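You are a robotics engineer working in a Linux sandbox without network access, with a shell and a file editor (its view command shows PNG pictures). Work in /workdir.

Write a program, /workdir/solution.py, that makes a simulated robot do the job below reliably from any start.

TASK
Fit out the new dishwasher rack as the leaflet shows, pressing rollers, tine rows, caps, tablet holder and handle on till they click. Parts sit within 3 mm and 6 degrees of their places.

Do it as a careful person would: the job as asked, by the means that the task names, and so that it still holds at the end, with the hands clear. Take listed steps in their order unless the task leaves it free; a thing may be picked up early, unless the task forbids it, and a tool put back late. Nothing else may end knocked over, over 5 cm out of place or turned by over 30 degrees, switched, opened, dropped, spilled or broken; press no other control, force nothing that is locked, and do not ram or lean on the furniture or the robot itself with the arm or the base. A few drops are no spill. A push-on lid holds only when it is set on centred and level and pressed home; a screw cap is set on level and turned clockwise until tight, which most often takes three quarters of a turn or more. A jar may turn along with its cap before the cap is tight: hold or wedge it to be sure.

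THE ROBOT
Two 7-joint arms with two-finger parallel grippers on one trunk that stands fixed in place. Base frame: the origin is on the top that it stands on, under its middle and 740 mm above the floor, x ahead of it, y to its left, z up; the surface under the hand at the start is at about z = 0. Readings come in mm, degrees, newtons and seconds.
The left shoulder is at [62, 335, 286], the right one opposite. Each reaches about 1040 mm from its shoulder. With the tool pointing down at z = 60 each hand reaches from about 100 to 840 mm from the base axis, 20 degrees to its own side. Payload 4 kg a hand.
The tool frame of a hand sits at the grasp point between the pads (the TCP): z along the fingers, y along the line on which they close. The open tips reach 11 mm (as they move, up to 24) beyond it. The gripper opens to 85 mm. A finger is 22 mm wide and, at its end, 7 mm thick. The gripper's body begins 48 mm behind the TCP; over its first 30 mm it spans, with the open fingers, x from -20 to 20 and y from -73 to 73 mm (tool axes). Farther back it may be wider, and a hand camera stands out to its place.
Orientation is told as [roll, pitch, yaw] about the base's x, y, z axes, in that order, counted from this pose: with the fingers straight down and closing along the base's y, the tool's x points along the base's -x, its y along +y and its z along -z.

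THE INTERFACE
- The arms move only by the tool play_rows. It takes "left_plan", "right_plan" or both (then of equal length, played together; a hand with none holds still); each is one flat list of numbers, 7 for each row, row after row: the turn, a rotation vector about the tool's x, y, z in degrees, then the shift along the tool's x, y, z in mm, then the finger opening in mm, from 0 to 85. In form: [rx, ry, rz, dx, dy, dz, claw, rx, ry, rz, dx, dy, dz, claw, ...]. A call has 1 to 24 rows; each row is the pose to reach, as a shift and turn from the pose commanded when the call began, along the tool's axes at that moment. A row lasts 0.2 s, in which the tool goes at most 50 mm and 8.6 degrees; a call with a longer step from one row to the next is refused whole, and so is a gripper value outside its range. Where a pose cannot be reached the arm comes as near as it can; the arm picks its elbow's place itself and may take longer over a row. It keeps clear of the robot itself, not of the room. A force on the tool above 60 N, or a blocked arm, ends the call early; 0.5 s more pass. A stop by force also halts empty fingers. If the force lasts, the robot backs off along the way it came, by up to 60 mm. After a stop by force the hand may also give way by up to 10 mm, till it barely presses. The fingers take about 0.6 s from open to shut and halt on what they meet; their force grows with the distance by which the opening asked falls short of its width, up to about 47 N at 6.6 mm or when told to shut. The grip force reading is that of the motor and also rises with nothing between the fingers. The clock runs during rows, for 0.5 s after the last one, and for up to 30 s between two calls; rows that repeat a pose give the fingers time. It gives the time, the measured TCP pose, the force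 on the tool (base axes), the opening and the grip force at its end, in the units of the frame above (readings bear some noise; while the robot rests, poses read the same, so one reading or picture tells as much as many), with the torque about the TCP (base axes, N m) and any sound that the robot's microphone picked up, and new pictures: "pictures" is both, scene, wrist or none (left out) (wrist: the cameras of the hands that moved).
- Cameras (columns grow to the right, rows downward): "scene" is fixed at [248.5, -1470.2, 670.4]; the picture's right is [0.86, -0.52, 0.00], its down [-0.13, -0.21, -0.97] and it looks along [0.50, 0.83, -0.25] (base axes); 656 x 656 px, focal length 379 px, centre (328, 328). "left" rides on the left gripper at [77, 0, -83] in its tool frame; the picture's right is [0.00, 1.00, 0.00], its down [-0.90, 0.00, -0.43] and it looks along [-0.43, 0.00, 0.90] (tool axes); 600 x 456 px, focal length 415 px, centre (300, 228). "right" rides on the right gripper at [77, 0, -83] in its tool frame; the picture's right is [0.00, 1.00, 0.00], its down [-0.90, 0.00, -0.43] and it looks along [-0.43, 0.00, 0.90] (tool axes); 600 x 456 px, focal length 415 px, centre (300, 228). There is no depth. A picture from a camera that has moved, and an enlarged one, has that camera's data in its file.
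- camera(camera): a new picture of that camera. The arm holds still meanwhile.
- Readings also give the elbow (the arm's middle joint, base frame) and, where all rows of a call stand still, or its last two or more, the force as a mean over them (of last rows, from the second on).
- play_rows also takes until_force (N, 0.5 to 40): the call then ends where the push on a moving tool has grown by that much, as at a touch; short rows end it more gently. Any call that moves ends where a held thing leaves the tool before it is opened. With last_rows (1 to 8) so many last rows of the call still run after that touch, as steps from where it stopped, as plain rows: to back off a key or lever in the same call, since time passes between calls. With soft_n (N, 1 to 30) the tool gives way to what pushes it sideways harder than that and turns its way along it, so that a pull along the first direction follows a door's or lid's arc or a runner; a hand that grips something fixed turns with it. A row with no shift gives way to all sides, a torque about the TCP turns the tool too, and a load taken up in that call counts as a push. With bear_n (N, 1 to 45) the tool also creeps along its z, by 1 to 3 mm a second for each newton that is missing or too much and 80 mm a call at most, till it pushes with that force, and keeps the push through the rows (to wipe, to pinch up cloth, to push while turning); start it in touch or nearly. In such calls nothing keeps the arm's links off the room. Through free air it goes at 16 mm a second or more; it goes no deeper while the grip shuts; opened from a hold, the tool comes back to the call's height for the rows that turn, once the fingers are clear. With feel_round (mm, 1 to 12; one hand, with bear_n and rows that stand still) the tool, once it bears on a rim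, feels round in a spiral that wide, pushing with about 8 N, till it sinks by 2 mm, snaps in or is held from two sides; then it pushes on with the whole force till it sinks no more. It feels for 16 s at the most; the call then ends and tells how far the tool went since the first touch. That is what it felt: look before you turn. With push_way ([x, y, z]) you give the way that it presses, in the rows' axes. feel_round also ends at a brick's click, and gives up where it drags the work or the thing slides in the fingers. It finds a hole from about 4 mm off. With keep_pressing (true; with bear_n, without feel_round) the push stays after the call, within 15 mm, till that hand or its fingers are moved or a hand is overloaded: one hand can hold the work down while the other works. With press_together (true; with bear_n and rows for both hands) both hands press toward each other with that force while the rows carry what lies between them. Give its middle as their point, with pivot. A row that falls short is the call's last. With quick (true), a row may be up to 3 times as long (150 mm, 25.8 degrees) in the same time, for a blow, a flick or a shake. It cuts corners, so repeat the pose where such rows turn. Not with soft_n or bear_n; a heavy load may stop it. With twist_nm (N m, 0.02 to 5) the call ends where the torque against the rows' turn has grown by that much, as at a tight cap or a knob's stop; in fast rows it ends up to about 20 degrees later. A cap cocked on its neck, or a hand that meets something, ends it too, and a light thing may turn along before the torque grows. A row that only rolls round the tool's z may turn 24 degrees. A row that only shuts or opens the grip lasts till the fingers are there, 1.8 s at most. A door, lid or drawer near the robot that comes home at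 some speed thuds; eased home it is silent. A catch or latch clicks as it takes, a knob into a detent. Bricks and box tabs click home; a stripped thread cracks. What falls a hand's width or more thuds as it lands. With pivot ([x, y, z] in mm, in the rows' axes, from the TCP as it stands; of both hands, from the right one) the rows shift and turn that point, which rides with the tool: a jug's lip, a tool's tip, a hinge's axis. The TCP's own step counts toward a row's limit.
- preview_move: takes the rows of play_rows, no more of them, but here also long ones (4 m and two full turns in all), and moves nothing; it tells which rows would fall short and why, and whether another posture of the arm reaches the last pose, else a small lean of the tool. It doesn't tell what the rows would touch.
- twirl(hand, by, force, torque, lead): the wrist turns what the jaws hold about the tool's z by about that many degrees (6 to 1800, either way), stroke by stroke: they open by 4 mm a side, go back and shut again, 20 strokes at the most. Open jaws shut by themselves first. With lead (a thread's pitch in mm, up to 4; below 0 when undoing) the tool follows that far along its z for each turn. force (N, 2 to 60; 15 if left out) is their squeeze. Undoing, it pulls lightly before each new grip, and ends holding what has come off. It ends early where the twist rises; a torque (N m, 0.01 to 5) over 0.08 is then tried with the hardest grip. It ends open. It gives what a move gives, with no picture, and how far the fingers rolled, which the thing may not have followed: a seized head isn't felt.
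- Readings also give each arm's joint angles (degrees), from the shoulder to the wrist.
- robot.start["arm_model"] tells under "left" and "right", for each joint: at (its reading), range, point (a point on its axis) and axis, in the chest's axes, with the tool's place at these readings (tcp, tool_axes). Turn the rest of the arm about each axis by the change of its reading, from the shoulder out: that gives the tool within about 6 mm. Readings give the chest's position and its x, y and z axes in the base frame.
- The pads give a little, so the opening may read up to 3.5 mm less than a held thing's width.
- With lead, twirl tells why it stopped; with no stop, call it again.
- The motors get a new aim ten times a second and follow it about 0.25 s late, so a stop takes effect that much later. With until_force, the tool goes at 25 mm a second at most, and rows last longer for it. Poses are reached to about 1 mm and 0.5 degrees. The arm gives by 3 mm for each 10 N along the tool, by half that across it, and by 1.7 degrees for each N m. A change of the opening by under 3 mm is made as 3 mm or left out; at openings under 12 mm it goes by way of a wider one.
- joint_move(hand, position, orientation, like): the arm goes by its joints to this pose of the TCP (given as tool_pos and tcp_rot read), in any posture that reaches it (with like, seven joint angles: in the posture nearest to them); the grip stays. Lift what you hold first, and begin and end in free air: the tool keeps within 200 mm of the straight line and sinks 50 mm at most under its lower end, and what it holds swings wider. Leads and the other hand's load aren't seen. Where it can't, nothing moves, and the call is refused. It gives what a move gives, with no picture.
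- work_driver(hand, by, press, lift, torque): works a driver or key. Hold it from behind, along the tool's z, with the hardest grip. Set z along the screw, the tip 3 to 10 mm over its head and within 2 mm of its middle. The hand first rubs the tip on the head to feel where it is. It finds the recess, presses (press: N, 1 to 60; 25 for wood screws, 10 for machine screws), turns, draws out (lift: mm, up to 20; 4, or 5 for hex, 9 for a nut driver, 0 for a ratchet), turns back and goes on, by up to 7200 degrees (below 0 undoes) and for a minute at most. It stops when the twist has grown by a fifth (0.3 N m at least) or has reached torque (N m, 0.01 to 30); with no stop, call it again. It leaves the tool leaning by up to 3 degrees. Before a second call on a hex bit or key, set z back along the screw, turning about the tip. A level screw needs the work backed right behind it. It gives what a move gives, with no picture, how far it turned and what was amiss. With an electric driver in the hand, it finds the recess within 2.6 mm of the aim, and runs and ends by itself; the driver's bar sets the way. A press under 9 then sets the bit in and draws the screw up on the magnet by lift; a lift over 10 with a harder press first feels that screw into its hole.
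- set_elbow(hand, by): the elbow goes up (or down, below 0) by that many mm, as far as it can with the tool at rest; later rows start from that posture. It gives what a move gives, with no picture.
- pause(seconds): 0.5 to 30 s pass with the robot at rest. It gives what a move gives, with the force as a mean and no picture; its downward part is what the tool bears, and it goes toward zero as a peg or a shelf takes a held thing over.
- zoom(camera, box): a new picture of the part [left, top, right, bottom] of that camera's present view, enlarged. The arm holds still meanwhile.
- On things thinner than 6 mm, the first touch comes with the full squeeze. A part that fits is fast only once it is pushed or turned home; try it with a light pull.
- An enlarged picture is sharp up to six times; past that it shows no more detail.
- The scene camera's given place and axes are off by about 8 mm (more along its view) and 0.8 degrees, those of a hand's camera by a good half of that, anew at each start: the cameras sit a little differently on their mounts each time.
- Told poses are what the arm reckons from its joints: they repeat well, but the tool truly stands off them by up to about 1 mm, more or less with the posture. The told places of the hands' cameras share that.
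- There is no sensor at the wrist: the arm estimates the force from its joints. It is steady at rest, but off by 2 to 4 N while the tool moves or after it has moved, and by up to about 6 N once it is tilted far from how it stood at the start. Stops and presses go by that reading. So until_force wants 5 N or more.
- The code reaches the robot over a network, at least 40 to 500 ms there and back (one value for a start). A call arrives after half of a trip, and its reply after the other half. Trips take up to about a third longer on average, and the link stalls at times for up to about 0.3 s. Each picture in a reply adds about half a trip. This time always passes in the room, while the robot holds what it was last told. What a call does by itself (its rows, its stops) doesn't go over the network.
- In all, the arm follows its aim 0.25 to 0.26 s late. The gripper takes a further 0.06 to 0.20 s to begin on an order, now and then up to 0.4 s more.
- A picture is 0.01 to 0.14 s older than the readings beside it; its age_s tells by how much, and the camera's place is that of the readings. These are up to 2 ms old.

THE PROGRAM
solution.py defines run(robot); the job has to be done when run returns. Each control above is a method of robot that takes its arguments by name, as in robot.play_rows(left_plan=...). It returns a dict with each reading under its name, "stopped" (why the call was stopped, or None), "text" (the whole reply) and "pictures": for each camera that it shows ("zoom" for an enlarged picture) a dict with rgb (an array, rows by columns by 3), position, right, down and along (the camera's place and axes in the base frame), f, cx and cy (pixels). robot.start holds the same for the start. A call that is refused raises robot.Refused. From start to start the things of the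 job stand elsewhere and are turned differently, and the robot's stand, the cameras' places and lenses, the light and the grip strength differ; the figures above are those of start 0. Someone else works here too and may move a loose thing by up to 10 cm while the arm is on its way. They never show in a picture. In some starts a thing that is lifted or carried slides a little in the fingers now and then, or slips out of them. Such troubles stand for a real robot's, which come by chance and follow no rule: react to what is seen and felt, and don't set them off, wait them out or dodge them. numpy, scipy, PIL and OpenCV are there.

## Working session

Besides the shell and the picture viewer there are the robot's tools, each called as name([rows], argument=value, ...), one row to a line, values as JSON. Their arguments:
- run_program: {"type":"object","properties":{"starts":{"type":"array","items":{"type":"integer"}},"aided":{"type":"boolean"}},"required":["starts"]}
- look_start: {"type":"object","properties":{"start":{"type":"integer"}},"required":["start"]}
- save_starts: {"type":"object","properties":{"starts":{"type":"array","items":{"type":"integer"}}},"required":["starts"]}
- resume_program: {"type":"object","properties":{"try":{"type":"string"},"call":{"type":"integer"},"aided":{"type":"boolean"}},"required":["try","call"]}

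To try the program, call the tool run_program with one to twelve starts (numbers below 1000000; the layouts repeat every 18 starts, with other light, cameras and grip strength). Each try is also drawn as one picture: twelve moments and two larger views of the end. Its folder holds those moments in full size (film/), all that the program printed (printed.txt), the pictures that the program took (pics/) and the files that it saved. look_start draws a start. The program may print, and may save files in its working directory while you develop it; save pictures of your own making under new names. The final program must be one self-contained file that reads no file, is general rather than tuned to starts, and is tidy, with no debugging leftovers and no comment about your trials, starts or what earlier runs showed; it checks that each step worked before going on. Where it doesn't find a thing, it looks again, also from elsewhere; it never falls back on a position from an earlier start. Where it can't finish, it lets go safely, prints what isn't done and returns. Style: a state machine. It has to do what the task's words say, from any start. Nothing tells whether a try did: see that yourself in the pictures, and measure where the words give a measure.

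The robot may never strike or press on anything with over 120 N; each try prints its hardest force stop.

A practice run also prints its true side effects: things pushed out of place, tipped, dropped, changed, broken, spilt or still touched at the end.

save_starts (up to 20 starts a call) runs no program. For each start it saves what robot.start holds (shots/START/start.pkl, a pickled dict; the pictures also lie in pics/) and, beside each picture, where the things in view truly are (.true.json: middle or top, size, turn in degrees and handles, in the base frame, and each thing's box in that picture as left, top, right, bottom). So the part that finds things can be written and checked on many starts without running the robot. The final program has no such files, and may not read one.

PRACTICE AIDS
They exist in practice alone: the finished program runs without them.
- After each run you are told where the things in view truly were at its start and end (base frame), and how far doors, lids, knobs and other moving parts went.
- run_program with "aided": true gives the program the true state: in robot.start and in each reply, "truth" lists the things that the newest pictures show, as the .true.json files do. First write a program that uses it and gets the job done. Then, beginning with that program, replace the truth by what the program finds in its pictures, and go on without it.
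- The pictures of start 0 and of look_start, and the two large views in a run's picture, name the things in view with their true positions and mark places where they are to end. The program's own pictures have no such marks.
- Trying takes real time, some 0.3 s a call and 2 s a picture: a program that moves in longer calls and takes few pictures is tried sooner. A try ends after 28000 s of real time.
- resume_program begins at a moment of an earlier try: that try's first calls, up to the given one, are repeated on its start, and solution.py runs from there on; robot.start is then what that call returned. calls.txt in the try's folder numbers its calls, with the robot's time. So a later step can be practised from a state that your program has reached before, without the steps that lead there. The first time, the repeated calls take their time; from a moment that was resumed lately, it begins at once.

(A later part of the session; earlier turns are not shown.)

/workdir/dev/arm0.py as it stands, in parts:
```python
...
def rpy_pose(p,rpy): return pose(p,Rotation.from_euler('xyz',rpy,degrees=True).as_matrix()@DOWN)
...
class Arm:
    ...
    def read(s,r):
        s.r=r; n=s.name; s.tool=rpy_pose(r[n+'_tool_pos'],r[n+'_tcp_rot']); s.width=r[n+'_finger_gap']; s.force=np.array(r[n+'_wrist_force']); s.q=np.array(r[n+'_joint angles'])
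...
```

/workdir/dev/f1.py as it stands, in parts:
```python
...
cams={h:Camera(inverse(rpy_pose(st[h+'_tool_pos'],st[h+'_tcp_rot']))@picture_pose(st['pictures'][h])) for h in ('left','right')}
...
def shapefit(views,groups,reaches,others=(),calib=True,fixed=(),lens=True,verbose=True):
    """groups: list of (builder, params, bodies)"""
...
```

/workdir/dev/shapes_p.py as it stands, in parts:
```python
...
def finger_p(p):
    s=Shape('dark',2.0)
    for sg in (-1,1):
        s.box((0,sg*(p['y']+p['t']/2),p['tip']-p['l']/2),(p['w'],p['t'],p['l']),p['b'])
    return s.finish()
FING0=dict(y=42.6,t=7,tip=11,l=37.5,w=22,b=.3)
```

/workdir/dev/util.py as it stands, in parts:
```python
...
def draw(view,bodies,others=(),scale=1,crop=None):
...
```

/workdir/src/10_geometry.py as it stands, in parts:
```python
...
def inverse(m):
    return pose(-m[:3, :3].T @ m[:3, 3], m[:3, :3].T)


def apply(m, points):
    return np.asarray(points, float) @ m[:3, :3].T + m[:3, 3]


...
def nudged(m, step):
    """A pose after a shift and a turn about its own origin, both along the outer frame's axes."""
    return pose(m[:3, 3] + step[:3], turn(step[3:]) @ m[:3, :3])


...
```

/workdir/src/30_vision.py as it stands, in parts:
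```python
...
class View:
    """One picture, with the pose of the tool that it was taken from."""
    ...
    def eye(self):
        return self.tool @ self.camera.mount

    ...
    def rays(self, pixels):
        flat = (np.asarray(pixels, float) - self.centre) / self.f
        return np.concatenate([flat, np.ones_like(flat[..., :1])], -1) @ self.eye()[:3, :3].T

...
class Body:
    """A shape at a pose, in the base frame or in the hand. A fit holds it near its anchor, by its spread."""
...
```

```bash
cd /workdir; cat $(ls -d runs/* | tail -1)/printed.txt | grep -v dict_keys | cut -c1-330
```

```text
travel [  4.  30.   0.  84. -56.  79. -67.] [ 26.  33.  37.  86. -70.  94. -60.] [-0.44 -0.28  0.66 -0.12  0.16 -0.16] 7.8
travel [  11.   25.    0.  102.    0.   53. -101.] [ 31.  26.  29. 103. -15.  55. -86.] [ 0.3 -0.7 -0.6  0.1 -0.1 -0.1] 10.6
g t 11.4 p [480.4 249.7 169.7] err [ 0.4 -0.3 -0.3 -0.1 -0.1  0.1] F [ 0.9  2.4 -0.5] T [-0.61, 0.26, 0.12] gap 85.2 0.1 
g t 13.1 p [480.5 249.7 169.7] err [ 0.5 -0.3 -0.3 -0.1 -0.1  0.1] F [ 0.8  2.4 -0.5] T [-0.62, 0.26, 0.14] gap 60.5 0.0 
g t 14.6 p [480.5 249.7 169.7] err [ 0.5 -0.3 -0.3 -0.1 -0.1  0.1] F [ 0.9  2.4 -0.5] T [-0.61, 0.27, 0.12] gap 40.3 0.0 
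g t 16.1 p [480.5 249.7 169.7] err [ 0.5 -0.3 -0.3 -0.1 -0.1  0.1] F [ 0.9  2.4 -0.5] T [-0.63, 0.27, 0.11] gap 20.4 0.1 
g t 17.7 p [480.5 249.7 169.7] err [ 0.5 -0.3 -0.3 -0.1 -0.1  0.1] F [ 0.9  2.4 -0.5] T [-0.61, 0.27, 0.1] gap 0.0 34.0 
travel [ 11.  25.   0. 102.   0.  53. -11.] [ 15.  25.   6. 102.  -3.  53.  -8.] [ 0.7  0.  -0.4  0.3 -0.  -0.2] 21.0
g t 22.6 p [480.7 249.9 169.6] err [ 0.7 -0.1 -0.4  0.3 -0.  -0.1] F [-0.9  1.4 -0.2] T [-0.26, -0.08, 0.12] gap 84.7 0.1 
g t 23.9 p [480.7 249.9 169.5] err [ 0.7 -0.1 -0.5  0.3 -0.  -0.1] F [-0.9  1.4 -0.2] T [-0.25, -0.08, 0.12] gap 60.0 0.1 
g t 25.1 p [480.7 249.9 169.5] err [ 0.7 -0.1 -0.5  0.3 -0.  -0.1] F [-0.9  1.3 -0.2] T [-0.22, -0.07, 0.12] gap 40.1 0.1 
g t 26.2 p [480.7 249.9 169.5] err [ 0.7 -0.1 -0.5  0.3 -0.  -0.1] F [-0.9  1.4 -0.1] T [-0.23, -0.08, 0.15] gap 19.9 0.0 
g t 27.6 p [480.7 249.9 169.5] err [ 0.7 -0.1 -0.5  0.3 -0.  -0.1] F [-0.9  1.4 -0.2] T [-0.27, -0.1, 0.13] gap 0.0 37.4 
travel [ 0. 12.  0. 94. -0. 74. 90.] [20. 12. 25. 95. -5. 74. 96.] [-0.5 -0.1 -0.5 -0.1  0.1  0.1] 33.0
travel [ 48.  33.   0.  99.   0.  48. -93.] [ 58.  33.  16.  99. -11.  49. -82.] [ 0.2  -1.   -1.    0.28 -0.   -0.1 ] 35.0
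at t 36.4 p [372.2 -10.6  41.1] err [ 0.6  -0.1  -0.9   0.07  0.21 -0.3 ] F [0.5 1.4 0.6] T [-0.59, 0.19, 0.11] gap 31.9 0.1 
closed t 37.6 p [372.2 -10.5  41.3] err [ 0.6   0.   -0.7   0.07  0.21  0.2 ] F [-0.8  0.6  0. ] T [-0.28, 0.0, 0.1] gap 12.0 47.1 
up t 39.0 p [371.7 -10.3 119.6] err [ 0.1   0.2  -0.4   0.14  0.14  0.2 ] F [-0.2  2.3 -3.2] T [-0.57, -0.03, -0.09] gap 12.0 46.7 
travel [  2.  27.   0. 107.   0.  45. -47.] [ 14.  28.  17. 108. -11.  46. -37.] [ 0.67 -1.05 -0.7   0.35  0.07 -0.08] 42.1
hover t 43.3 p [476.  316.5  61.4] err [ 0.37 -0.75 -0.6   0.21 -0.07  0.02] F [-1.6  1.3 -1.8] T [-0.39, -0.04, -0.01] gap 12.0 46.8 
h10 t 45.0 p [476.5 316.4  57.5] err [ 0.87 -0.85 -0.5   0.07 -0.21  0.02] F [-1.   1.5  0.1] T [-0.47, 0.02, 0.14] gap 12.0 46.3 
h8 t 45.8 p [476.2 316.7  55.9] err [ 0.57 -0.55 -0.1   0.07 -0.21  0.02] F [-0.4  1.8  0. ] T [-0.51, -0.03, 0.04] gap 12.0 46.6 
h6 t 46.6 p [476.  317.3  54.4] err [ 0.37  0.05  0.4   0.07 -0.07  0.02] F [0.7 2.7 1.3] T [-0.43, 0.24, -0.13] gap 12.0 45.9 
h4 t 47.4 p [475.9 317.1  51.8] err [ 0.27 -0.15 -0.2   0.14 -0.14  0.02] F [1.5 1.6 0.6] T [-0.34, 0.29, 0.06] gap 12.0 47.0 
h3 t 48.2 p [475.8 317.1  50.8] err [ 0.17 -0.15 -0.2   0.07 -0.21  0.02] F [0.3 2.3 0.8] T [-0.41, 0.14, 0.21] gap 12.0 46.7 
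h2 t 49.0 p [476.  317.   49.4] err [ 0.37 -0.25 -0.6   0.07 -0.21  0.02] F [1.4 1.5 1.3] T [-0.47, 0.41, 0.04] gap 12.0 47.1 
h1 t 49.8 p [476.1 317.   48.6] err [ 0.47 -0.25 -0.4   0.   -0.14  0.02] F [-0.8  0.8  1.3] T [-0.39, 0.07, 0.06] gap 12.0 46.7 
h0 t 50.6 p [476.2 317.   48.5] err [ 0.57 -0.25  0.5  -0.   -0.    0.02] F [-0.8  1.1  2.9] T [-0.41, 0.14, 0.04] gap 12.0 46.9 
h-1 t 51.4 p [476.2 317.   48.4] err [ 0.57 -0.25  1.4  -0.   -0.    0.02] F [-0.9  1.1  3.7] T [-0.4, 0.16, 0.09] gap 12.0 46.5 
h-2 t 52.2 p [476.2 317.   48.3] err [ 0.57 -0.25  2.3  -0.   -0.    0.02] F [-1.3  1.2  5.8] T [-0.42, 0.19, 0.06] gap 12.0 47.0 
h-3 t 53.0 p [476.4 317.1  48.3] err [ 0.77 -0.15  3.3  -0.   -0.    0.02] F [-1.8  1.3  8. ] T [-0.42, 0.24, 0.07] gap 12.0 46.9 
h-4 t 53.8 p [476.4 317.1  48.2] err [ 0.77 -0.15  4.2  -0.   -0.    0.02] F [-2.6  1.2 10.3] T [-0.42, 0.26, 0.06] gap 12.0 46.8 
h-5 t 54.5 p [476.4 317.1  48.2] err [ 0.77 -0.15  5.2  -0.   -0.    0.02] F [-3.3  1.2 12.5] T [-0.36, 0.24, 0.08] gap 12.0 46.7 
h-6 t 55.3 p [476.3 317.5  47.2] err [ 0.67  0.25  5.2  -0.   -0.    0.02] F [-4.6  1.3 12.5] T [-0.37, 0.09, 0.04] gap 12.0 46.4 {'heard': 'snap'}
h-7 t 56.1 p [476.3 317.5  47.2] err [ 0.67  0.25  6.2  -0.   -0.    0.02] F [-4.8  1.1 14.3] T [-0.39, 0.11, 0.05] gap 12.0 46.4 
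h-8 t 56.9 p [476.3 317.5  47.2] err [ 0.67  0.25  7.2  -0.   -0.    0.02] F [-5.4  1.1 16.5] T [-0.36, 0.12, 0.05] gap 12.0 46.7 
[('tine row', [476.0, 317.0, 36.0], 46.0, 0), ('tine row', [334.0, 26.0, 30.0], 45.0, 0), ('tine row', [298.0, 63.0, 30.0], 45.0, 0), ('tine row', [260.0, 126.0, 12.0], -124.0, 90)]
[('wire rack frame', [461.0, 394.0, 44.0], 46.0, 0), ('cutlery holder', [663.0, 529.0, 35.0], 45.0, 0), ('cutlery divider', [722.0, 589.0, 45.0], 45.0, 0), ('tine row', [476.0, 317.0, 36.0], 46.0, 0), ('tine row', [334.0, 26.0, 30.0], 45.0, 0), ('tine row', [298.0, 63.0, 30.0], 45.0, 0), ('tine row', [260.0, 126.0, 12.0], -124.0
```

```bash
cd /workdir/runs/009_start0 && python3 -c "
import cv2,numpy as np
f=lambda n:cv2.imread(n+'.png')
a=np.vstack([np.hstack([f(n) for n in r]) for r in (('r-90_85','r-90_20','r-90'),('r-180_85','r-180_20','r-180'),('l20','held','hover'))])
cv2.imwrite('/tmp/a.png',a)"; head -c 700 printed.txt | tail -c 10; grep dict_keys printed.txt | head -1
```

```text
, 0.12] gadict_keys(['stopped', 'text', 'taken', 'truth'])
```

View /tmp/a.png

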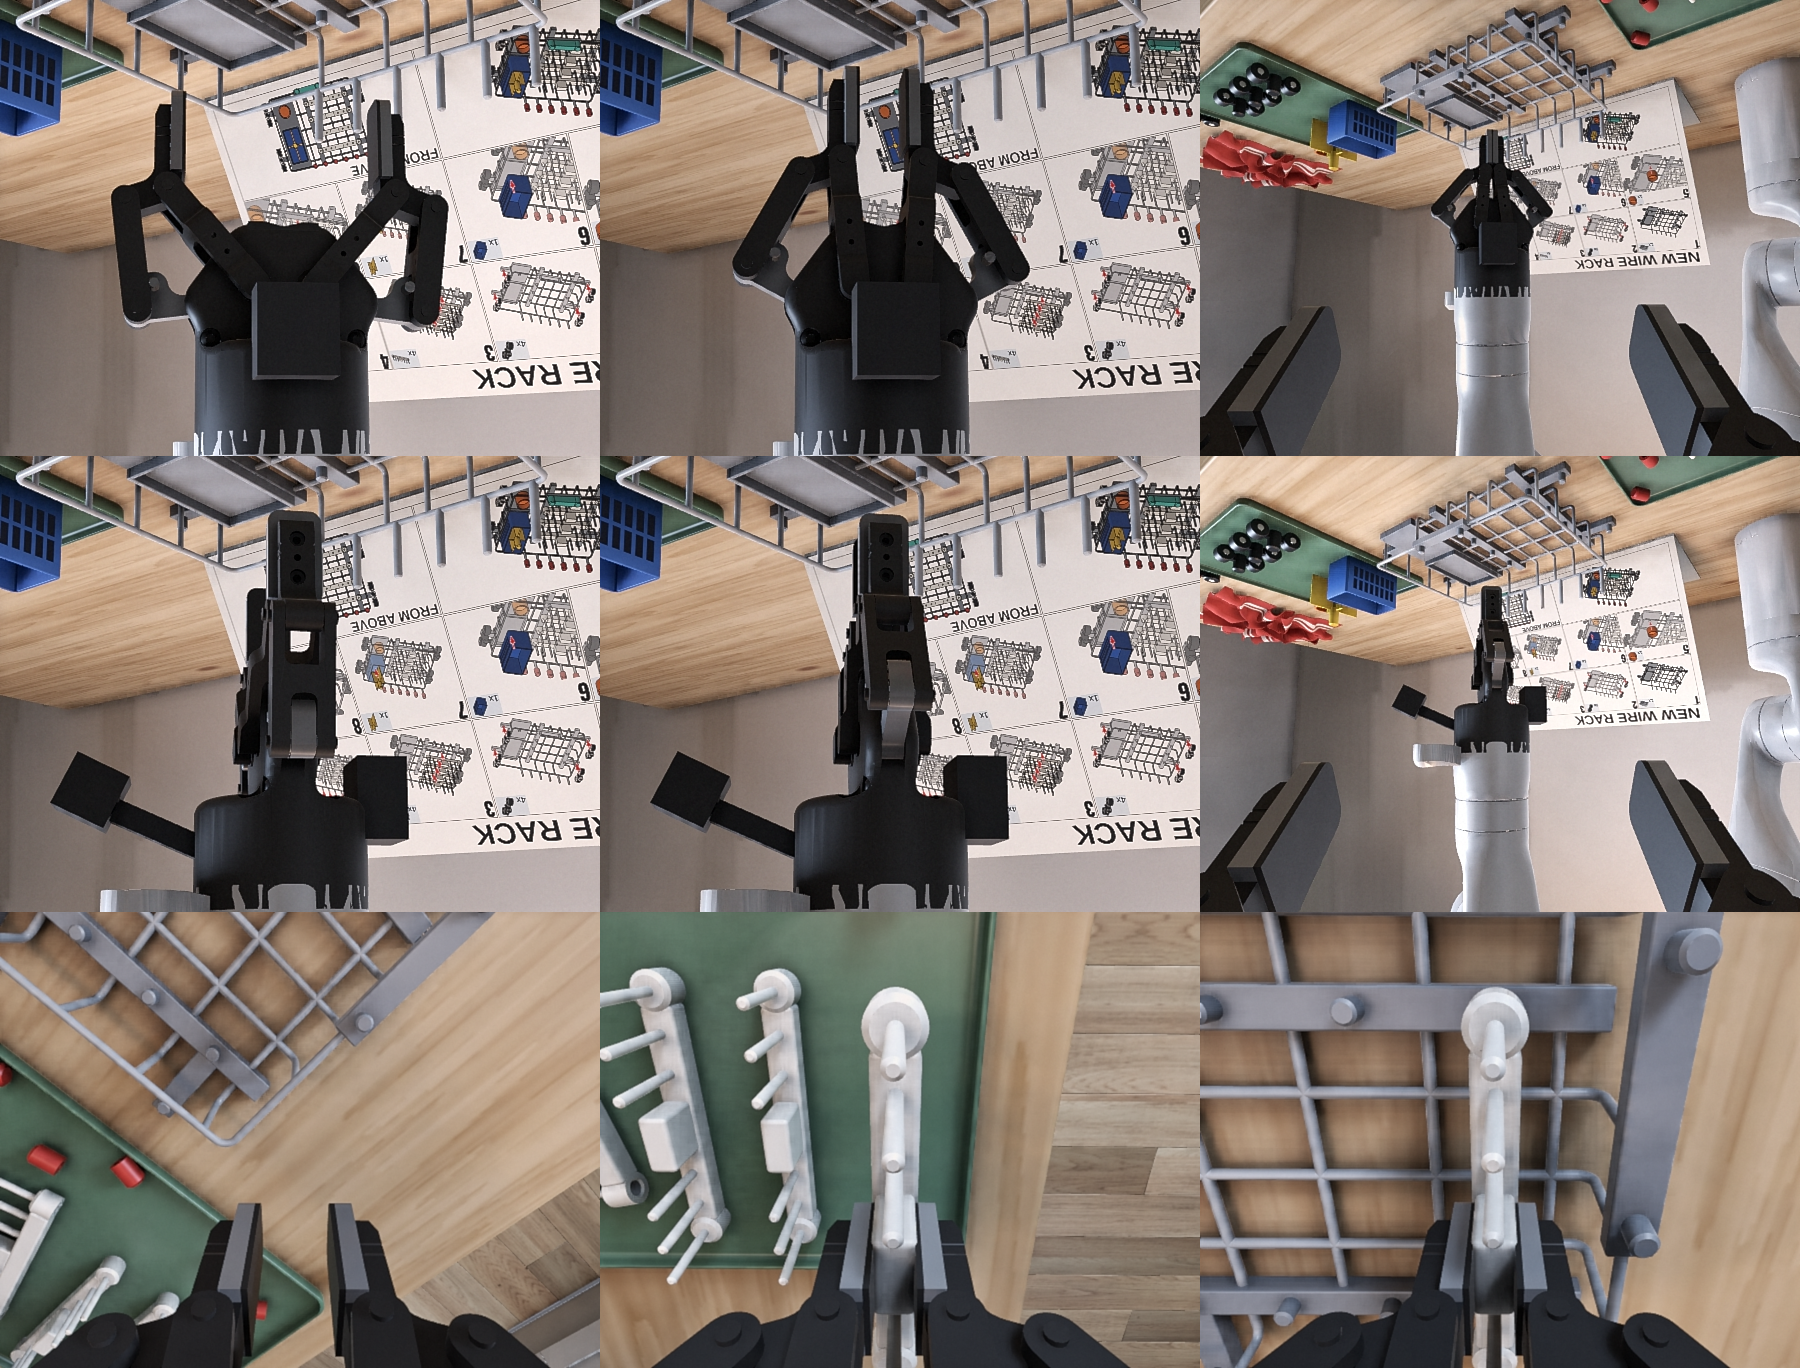

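```bash
cd /workdir && cat > dev/f4.py <<'EOF'
exec(open('/workdir/dev/f1.py').read())
cams['left'].mount=pickle.load(open('/tmp/rack2.pkl','rb'))[2]
cams['right'].mount=nudged(cams['right'].told,np.r_[1.28,2.79,-1.22,np.radians([-.53,.09,0])])
ld=lambda n:pickle.load(open(f'/workdir/runs/009_start0/{n}.pkl','rb'))
def onplane(v,uv,T,axis,val):
    o=apply(inverse(T),v.eye()[:3,3]); d=v.rays(np.array(uv,float))@T[:3,:3]
    return o+d*((val-o[axis])/d[:,axis])[:,None]
v=View(ld('r-90_85'),cams['right']); T=rpy_pose([480.4,249.7,169.7],[0,0,-90])
print('eye in tool',apply(inverse(T),v.eye()[:3,3]))
print('front, x=-11',onplane(v,[(184,91),(171,91),(183,170),(170,170),(378,101),(391,101),(378,177)],T,0,-11))
print('x=-6',onplane(v,[(156,110),(155,170),(402,115),(403,180)],T,0,-6))
print('x=-14',onplane(v,[(125,186),(110,200),(125,325),(447,205),(440,325),(435,195),(165,172)],T,0,-14))
print('x=0',onplane(v,[(260,222),(310,223),(186,290),(378,295),(195,360),(368,360),(195,430)],T,0,0))
print('box',onplane(v,[(252,288),(339,288),(252,377),(339,377)],T,0,-66))
v=View(ld('r-90_20'),cams['right'])
print('20',onplane(v,[(259,67),(246,67),(302,69),(316,69),(259,147)],T,0,-11),onplane(v,[(188,160),(133,268),(430,272),(375,163)],T,0,-14))
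v=View(ld('r-180_20'),cams['right']); T=rpy_pose([480.7,249.9,169.5],[0,0,-180]); print(apply(inverse(T),v.eye()[:3,3]))
print('side',onplane(v,[(79,296),(130,321),(103,374),(51,345),(120,352),(357,301),(407,301),(407,381),(101,436),(190,436)],T,1,-16))
print(onplane(v,[(196,350),(367,350),(196,430),(367,430),(248,310),(330,310)],T,1,0))
print(onplane(v,[(262,60),(308,60),(262,138),(320,138)],T,1,-17))
v=View(ld('r-180'),cams['right']); print(onplane(v,[(213,289),(213,308),(255,300),(330,300),(256,400),(330,400)],T,1,0))
for g in (85,60,40,20,0):
    v=View(ld(f'l{g}'),cams['left'])
    gap={85:85.2,60:60.5,40:40.3,20:20.4,0:0}[g]
    tip=11+math.sqrt(57.5**2-(gap/2-5.6)**2)-44
    for dz in (-6,):
        fb=Body('f',finger_p(dict(FING0,y=gap/2,tip=tip+dz)),np.eye(4),(.01,.01,.01,.01,.01,.01),in_hand=True)
        shapefit([v],[(finger_p,dict(FING0,y=gap/2,tip=tip+dz,t=7.5),[fb])],(2,2,1,.7,.5),calib=False,lens=False,verbose=False,fixed=('b','w')); print(gap/2,tip)
    cv2.imwrite(f'/tmp/f{g}.png',draw(v,[fb],scale=2,crop=(0,270,600,456)))
cv2.imwrite('/tmp/b.png',np.vstack([cv2.imread(f'/tmp/f{h}.png') for h in (85,20)]))
EOF
python3 dev/f4.py
```

```text
eye in tool [-411.4    53.18 -153.47]
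front, x=-11 [[-11.    44.71   9.25]
 [-11.    50.36   8.95]
 [-11.    44.64 -26.85]
 [-11.    50.2  -27.06]
 [-11.   -42.43   8.98]
 [-11.   -48.46   9.28]
 [-11.   -41.62 -26.76]]
x=-6 [[ -6.    56.74   1.8 ]
 [ -6.    56.64 -25.73]
 [ -6.   -54.73   4.79]
 [ -6.   -54.36 -26.16]]
x=-14 [[-14.    69.01 -35.8 ]
 [-14.    75.09 -42.14]
 [-14.    67.55 -95.33]
 [-14.   -72.03 -39.48]
 [-14.   -66.95 -93.45]
 [-14.   -66.67 -35.06]
 [-14.    52.33 -28.98]]
x=0 [[   0.     10.03  -46.14]
 [   0.    -12.51  -45.92]
 [   0.     42.34  -77.56]
 [   0.    -42.99  -78.18]
 [   0.     38.09 -108.05]
 [   0.    -37.82 -107.4 ]
 [   0.     37.73 -137.85]]
box [[ -66.     19.92  -88.52]
 [ -66.    -12.71  -87.87]
 [ -66.     19.87 -121.35]
 [ -66.    -12.21 -121.16]]
20 [[-11.    11.64  22.33]
 [-11.    17.46  22.  ]
 [-11.    -7.78  22.46]
 [-11.   -14.16  22.81]
 [-11.    11.64 -15.02]] [[-14.    42.65 -23.21]
 [-14.    64.87 -71.19]
 [-14.   -63.24 -70.05]
 [-14.   -39.7  -21.27]]
[  52.88  411.7  -153.67]
side [[  88.79  -16.    -78.37]
 [  66.22  -16.    -89.27]
 [  77.35  -16.   -112.98]
 [ 100.07  -16.   -100.4 ]
 [  70.25  -16.   -103.19]
 [ -37.07  -16.    -78.4 ]
 [ -60.86  -16.    -77.97]
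 [ -59.82  -16.   -115.3 ]
 [  77.43  -16.   -139.94]
 [  39.    -16.   -140.04]]
[[  37.42    0.   -103.89]
 [ -37.81    0.   -103.13]
 [  37.02    0.   -138.04]
 [ -37.1     0.   -138.18]
 [  15.      0.    -86.07]
 [ -21.43    0.    -85.48]]
[[  6.97 -17.    38.15]
 [-15.33 -17.    39.42]
 [  6.99 -17.    -0.97]
 [-20.76 -17.     0.25]]
[[  76.8     0.   -140.42]
 [  76.28    0.   -158.39]
 [  36.44    0.   -151.12]
 [ -38.04    0.   -151.6 ]
 [  34.44    0.   -243.1 ]
 [ -36.08    0.   -245.84]]
finger_p y=42.61 t=6.79 tip=11.42 l=37.16 w=22.00 b=0.30
42.6 11.014202253363628
finger_p y=30.13 t=6.80 tip=16.29 l=41.13 w=22.00 b=0.30
30.25 18.948315660856608
finger_p y=20.16 t=6.77 tip=19.87 l=38.34 w=22.00 b=0.30
20.15 22.628657183146174
finger_p y=11.60 t=5.30 tip=21.44 l=39.55? w=22.00 b=0.30
10.2 24.31570465413472
finger_p y=-0.69 t=6.40 tip=21.28 l=39.53 w=22.00 b=0.30
0.0 24.22665462876543
```

View /tmp/b.png

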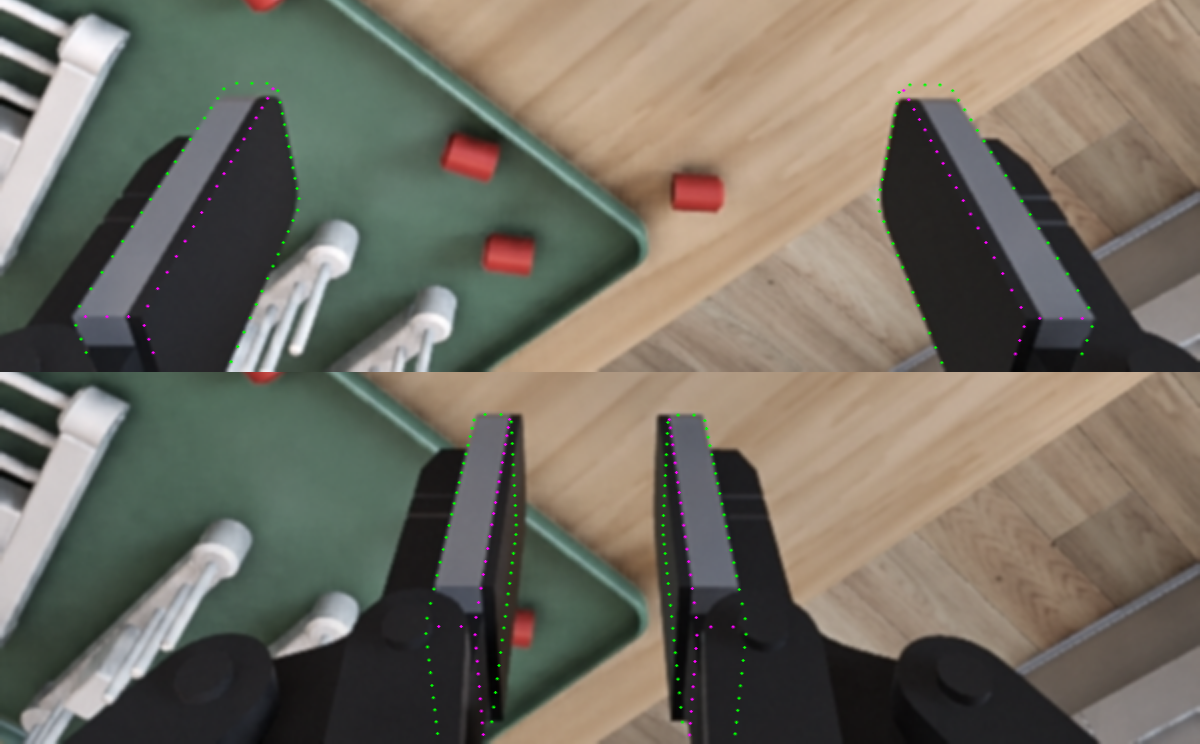

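```bash
cd /workdir && ls -la . src dev && cat src/10_geometry.py
```

```text
.:
total 48
drwxr-xr-x  8 agent agent  4096 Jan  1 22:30 .
drwxr-xr-x 22 root  root   4096 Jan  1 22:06 ..
drwxr-xr-x  2 agent agent  4096 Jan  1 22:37 dev
drwxr-xr-x  2 agent agent  4096 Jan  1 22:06 pics
drwxr-xr-x 11 agent agent  4096 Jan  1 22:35 runs
drwxr-xr-x 20 agent agent  4096 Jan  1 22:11 shots
-rw-r--r--  1 agent agent 15376 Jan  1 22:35 solution.py
drwxr-xr-x  2 agent agent  4096 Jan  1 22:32 src
drwxr-xr-x  3 agent agent  4096 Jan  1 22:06 start0

dev:
total 68
drwxr-xr-x 2 agent agent 4096 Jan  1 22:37 .
drwxr-xr-x 8 agent agent 4096 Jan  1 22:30 ..
-rw-r--r-- 1 agent agent 3900 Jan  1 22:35 arm0.py
-rw-r--r-- 1 agent agent 5425 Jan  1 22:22 base.py
-rw-r--r-- 1 agent agent 1190 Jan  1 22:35 e1.py
-rw-r--r-- 1 agent agent 4701 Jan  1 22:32 f1.py
-rw-r--r-- 1 agent agent  649 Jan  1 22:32 f2.py
-rw-r--r-- 1 agent agent 2837 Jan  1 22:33 f3.py
-rw-r--r-- 1 agent agent 2343 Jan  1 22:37 f4.py
-rw-r--r-- 1 agent agent 4305 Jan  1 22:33 shapes_p.py
-rw-r--r-- 1 agent agent  745 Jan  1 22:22 t1.py
-rw-r--r-- 1 agent agent 1579 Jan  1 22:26 t2.py
-rw-r--r-- 1 agent agent 2234 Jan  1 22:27 t3.py
-rw-r--r-- 1 agent agent 1469 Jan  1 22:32 util.py

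src:
total 32
drwxr-xr-x 2 agent agent  4096 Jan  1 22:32 .
drwxr-xr-x 8 agent agent  4096 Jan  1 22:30 ..
-rw-r--r-- 1 agent agent 10286 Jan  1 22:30 10_geometry.py
-rw-r--r-- 1 agent agent 10353 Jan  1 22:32 30_vision.py
"""Fits out a dishwasher rack with the left arm, as a state machine.

The hand camera finds the rack and the parts by matching their outlines to models of them. A grasp
planner turns each part upright, sets it on its pegs and presses it home, in the leaflet's order.
Lengths are in mm, angles in degrees, forces in N; a pose is a 4 x 4 matrix.
"""
import itertools
import math

import cv2
import numpy as np
from scipy.spatial.transform import Rotation

X, Y, Z = np.eye(3)


# ---------------------------------------------------------------- geometry

def unit(v):
    v = np.asarray(v, float)
    return v / np.maximum(np.linalg.norm(v, axis=-1, keepdims=True), 1e-9)


def norm(v):
    return float(np.linalg.norm(v))


def turn(axis, degrees=None):
    """The rotation about an axis; without an angle, the axis is a rotation vector in radians."""
    v = np.asarray(axis, float) if degrees is None else unit(axis) * math.radians(degrees)
    return cv2.Rodrigues(v)[0]


def turn_vector(rotation):
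    return Rotation.from_matrix(rotation).as_rotvec()


def angle_between(a, b):
    return math.degrees(math.acos(np.clip(unit(a) @ unit(b), -1, 1)))


def turn_onto(a, b):
    """The shortest rotation that takes direction a to direction b."""
    axis = np.cross(a, b)
    if norm(axis) < 1e-6:
        axis = frame_along(a)[:, 0]
    return turn(axis, angle_between(a, b))


def frame_along(axis):
    z = unit(axis)
    x = unit(np.cross(Y if abs(z[1]) < 0.9 else Z, z))
    return np.column_stack([x, np.cross(z, x), z])


def pose(position=(0, 0, 0), rotation=None):
    m = np.eye(4)
    m[:3, 3] = position
    if rotation is not None:
        m[:3, :3] = rotation
    return m


def inverse(m):
    return pose(-m[:3, :3].T @ m[:3, 3], m[:3, :3].T)


def apply(m, points):
    return np.asarray(points, float) @ m[:3, :3].T + m[:3, 3]


def shifted(m, by):
    return pose(by) @ m


def nudged(m, step):
    """A pose after a shift and a turn about its own origin, both along the outer frame's axes."""
    return pose(m[:3, 3] + step[:3], turn(step[3:]) @ m[:3, :3])


def difference(a, b):
    """The step that takes pose b to pose a."""
    return np.r_[a[:3, 3] - b[:3, 3], turn_vector(a[:3, :3] @ b[:3, :3].T)]


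def apart(a, b):
    """The distance and the angle between two poses."""
    step = difference(a, b)
    return norm(step[:3]), math.degrees(norm(step[3:]))


def heading(v):
    return math.degrees(math.atan2(v[1], v[0]))


def spaced(low, high, spacing, least=1):
    n = max(least, round((high - low) / spacing))
    return low + (np.arange(n) + 0.5) * (high - low) / n


class Shape:
    """A rigid thing made of boxes and turned pieces, with points along each edge that a camera may see."""

    def __init__(self, colour, spacing=2.0):
        self.colour, self.spacing = colour, spacing
        self.solids, self.edges, self.marks = [], [], []

    def add_edge(self, points, tangent, face_a, face_b, radius=0.0, side=0.0):
        rows = np.zeros((len(points), 15))
        rows[:, 0:3], rows[:, 3:6], rows[:, 6:9], rows[:, 9:12] = points, tangent, face_a, face_b
        rows[:, 12:] = radius, side, len(self.solids) - 1
        self.edges.append(rows)

    def box(self, centre, size, bevel=0.0, axes=np.eye(3), corner=None):
        """A box; its edges are rounded by bevel, those along its z by corner."""
        centre, half = np.asarray(centre, float), np.asarray(size, float) / 2
        corner = bevel if corner is None else corner
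        self.solids.append((False, centre, axes, half))
        for k in range(3):
            i, j = (k + 1) % 3, (k + 2) % 3
            radius, inset = (corner, bevel) if k == 2 else (bevel, corner)
            along = spaced(inset - half[k], half[k] - inset, self.spacing)
            for si, sj in itertools.product((-1, 1), repeat=2):
                a, b = si * axes[:, i], sj * axes[:, j]
                middle = centre + a * (half[i] - radius) + b * (half[j] - radius)
                self.add_edge(middle + along[:, None] * axes[:, k], axes[:, k], a, b, radius)

    def circle(self, centre, axis, radius, face_a=(0, 1), face_b=(0, 1)):
        """A round edge; its faces' normals are given by their radial and axial parts."""
        axes = frame_along(axis)
        a = spaced(0, 2 * math.pi, self.spacing / radius, 12)
        out = np.outer(np.cos(a), axes[:, 0]) + np.outer(np.sin(a), axes[:, 1])
        faces = [f[0] * out + f[1] * axes[:, 2] for f in (face_a, face_b)]
        self.add_edge(np.asarray(centre) + radius * out, np.cross(axes[:, 2], out), *faces)

    def rod(self, start, end, radius):
        start, end = np.asarray(start, float), np.asarray(end, float)
        length, axis = norm(end - start), unit(end - start)
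        self.solids.append((True, (start + end) / 2, frame_along(axis), np.array([radius, radius, length / 2])))
        self.flanks(start, axis, 0, length, radius)

    def flanks(self, start, axis, low, high, radius):
        points = start + spaced(low, high, self.spacing, 3)[:, None] * axis
        for side in (-1, 1):
            self.add_edge(points, axis, 0, 0, radius, side)

    def post(self, foot, radius, height, chamfer=0.0, axis=Z, foot_chamfer=0.0):
        """A cylinder, with a chamfer at its head and at its foot."""
        foot = np.asarray(foot, float)
        self.solids.append((True, foot + axis * height / 2, frame_along(axis), np.array([radius, radius, height / 2])))
        self.flanks(foot, axis, foot_chamfer, height - chamfer, radius)
        for end, way, cut in ((foot, -axis, foot_chamfer), (foot + axis * height, axis, chamfer)):
            if cut:
                self.circle(end - way * cut, way, radius, (1, 0), (0.7071, 0.7071))
                self.circle(end, way, radius - cut, (0.7071, 0.7071), (0, 1))
            else:
                self.circle(end, way, radius, (1, 0), (0, 1))

    def mark(self, centre, normal, radius, dark):
        """A round spot on a face that is darker (a socket) or lighter (a hub) than the face round it."""
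        self.marks.append((np.asarray(centre, float), np.asarray(normal, float), radius, dark))

    def finish(self):
        table = np.vstack(self.edges)
        self.point, self.tangent, self.face_a, self.face_b = (table[:, k:k + 3] for k in (0, 3, 6, 9))
        self.radius, self.side, self.piece = table[:, 12], table[:, 13], table[:, 14].astype(int)
        self.round, self.centre, self.axes, self.half = (np.array(v) for v in zip(*self.solids))
        self.skin = np.vstack([self.surface(k) for k in range(len(self.solids))])
        self.middle = (self.skin.min(0) + self.skin.max(0)) / 2
        self.reach = np.linalg.norm(self.skin - self.middle, axis=1).max()
        return self

    def surface(self, k):
        """Points all over one piece."""
        half, step = self.half[k], 1.5 * self.spacing
        ticks = [np.linspace(-h, h, max(2, round(2 * h / step) + 1)) for h in half]
        if self.round[k]:
            a = spaced(0, 2 * math.pi, step / half[0], 6)
            ring = np.column_stack([np.cos(a), np.sin(a), 0 * a]) * half[0]
            points = [ring + z * Z for z in ticks[2]]
            points += [ring * r / half[0] + z * Z for r in np.arange(half[0] - step, 0, -step) for z in ticks[2][[0, -1]]]
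            points = np.vstack(points)
        else:
            points = np.stack(np.meshgrid(*ticks), -1).reshape(-1, 3)
            points = points[(np.abs(points) > half - 1e-6).any(1)]
        return points @ self.axes[k].T + self.centre[k]

    def distance(self, points):
        """How far points lie outside the shape; below zero inside."""
        local = np.abs((points[None] - self.centre[:, None]) @ self.axes)
        local[self.round, :, 0] = np.hypot(local[self.round, :, 0], local[self.round, :, 1])
        local[self.round, :, 1] = -1e3
        over = local - self.half[:, None]
        return (np.linalg.norm(np.maximum(over, 0), axis=2) + np.minimum(over.max(2), 0)).min(0)

    def entries(self, eye, points, shrink=0.0):
        """Where the rays from the eye enter each piece, with 1 at the points and infinity for a miss."""
        o = ((eye - self.centre)[:, None] @ self.axes).astype(np.float32)
        d = (points - eye).astype(np.float32)[None] @ self.axes.astype(np.float32)
        d[np.abs(d) < 1e-6] = 1e-6
        half = (self.half[:, None] - shrink).astype(np.float32)
        middle, wide = -o / d, np.abs(half / d)
        near, far = middle - wide, middle + wide
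        if self.round.any():
            ro, rd = o[self.round], d[self.round]
            a = rd[..., 0] ** 2 + rd[..., 1] ** 2
            middle = -(ro[..., 0] * rd[..., 0] + ro[..., 1] * rd[..., 1]) / a
            miss = (ro[..., 0] + middle * rd[..., 0]) ** 2 + (ro[..., 1] + middle * rd[..., 1]) ** 2
            wide = (half[self.round][..., 0] ** 2 - miss) / a
            wide = np.sign(wide) * np.sqrt(np.abs(wide))
            near[self.round, :, 0], far[self.round, :, 0] = middle - wide, middle + wide
        near = np.maximum(np.maximum(near[..., 0], near[..., 1]), near[..., 2])
        far = np.minimum(np.minimum(far[..., 0], far[..., 1]), far[..., 2])
        return np.where((near < far) & (far > 0), near, np.inf)

    def edge_points(self, eye, which=slice(None)):
        """The edge points as seen from the eye: places, outward directions, on a silhouette, on a crease."""
        point, tangent, radius = self.point[which], self.tangent[which], self.radius[which]
        face_a, face_b, side = self.face_a[which], self.face_b[which], self.side[which]
        ray = eye - point
        across = ray - (ray * tangent).sum(1)[:, None] * tangent
        sine = np.minimum(radius / np.maximum(np.linalg.norm(across, axis=1), 1e-6), 1)[:, None]
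        across = unit(across)
        out, between = np.cross(tangent, across), unit(face_a + face_b)
        out *= np.where(side != 0, side, np.where((out * between).sum(1) < 0, -1, 1))[:, None]
        sees_a, sees_b = (ray * face_a).sum(1) > radius, (ray * face_b).sum(1) > radius
        silhouette = (sees_a != sees_b) | (side != 0)
        crease = sees_a & sees_b & (radius < 1.3)
        offset = np.where(silhouette[:, None], np.sqrt(1 - sine ** 2) * out + sine * across, between)
        return point + radius[:, None] * offset, out, silhouette, crease
```

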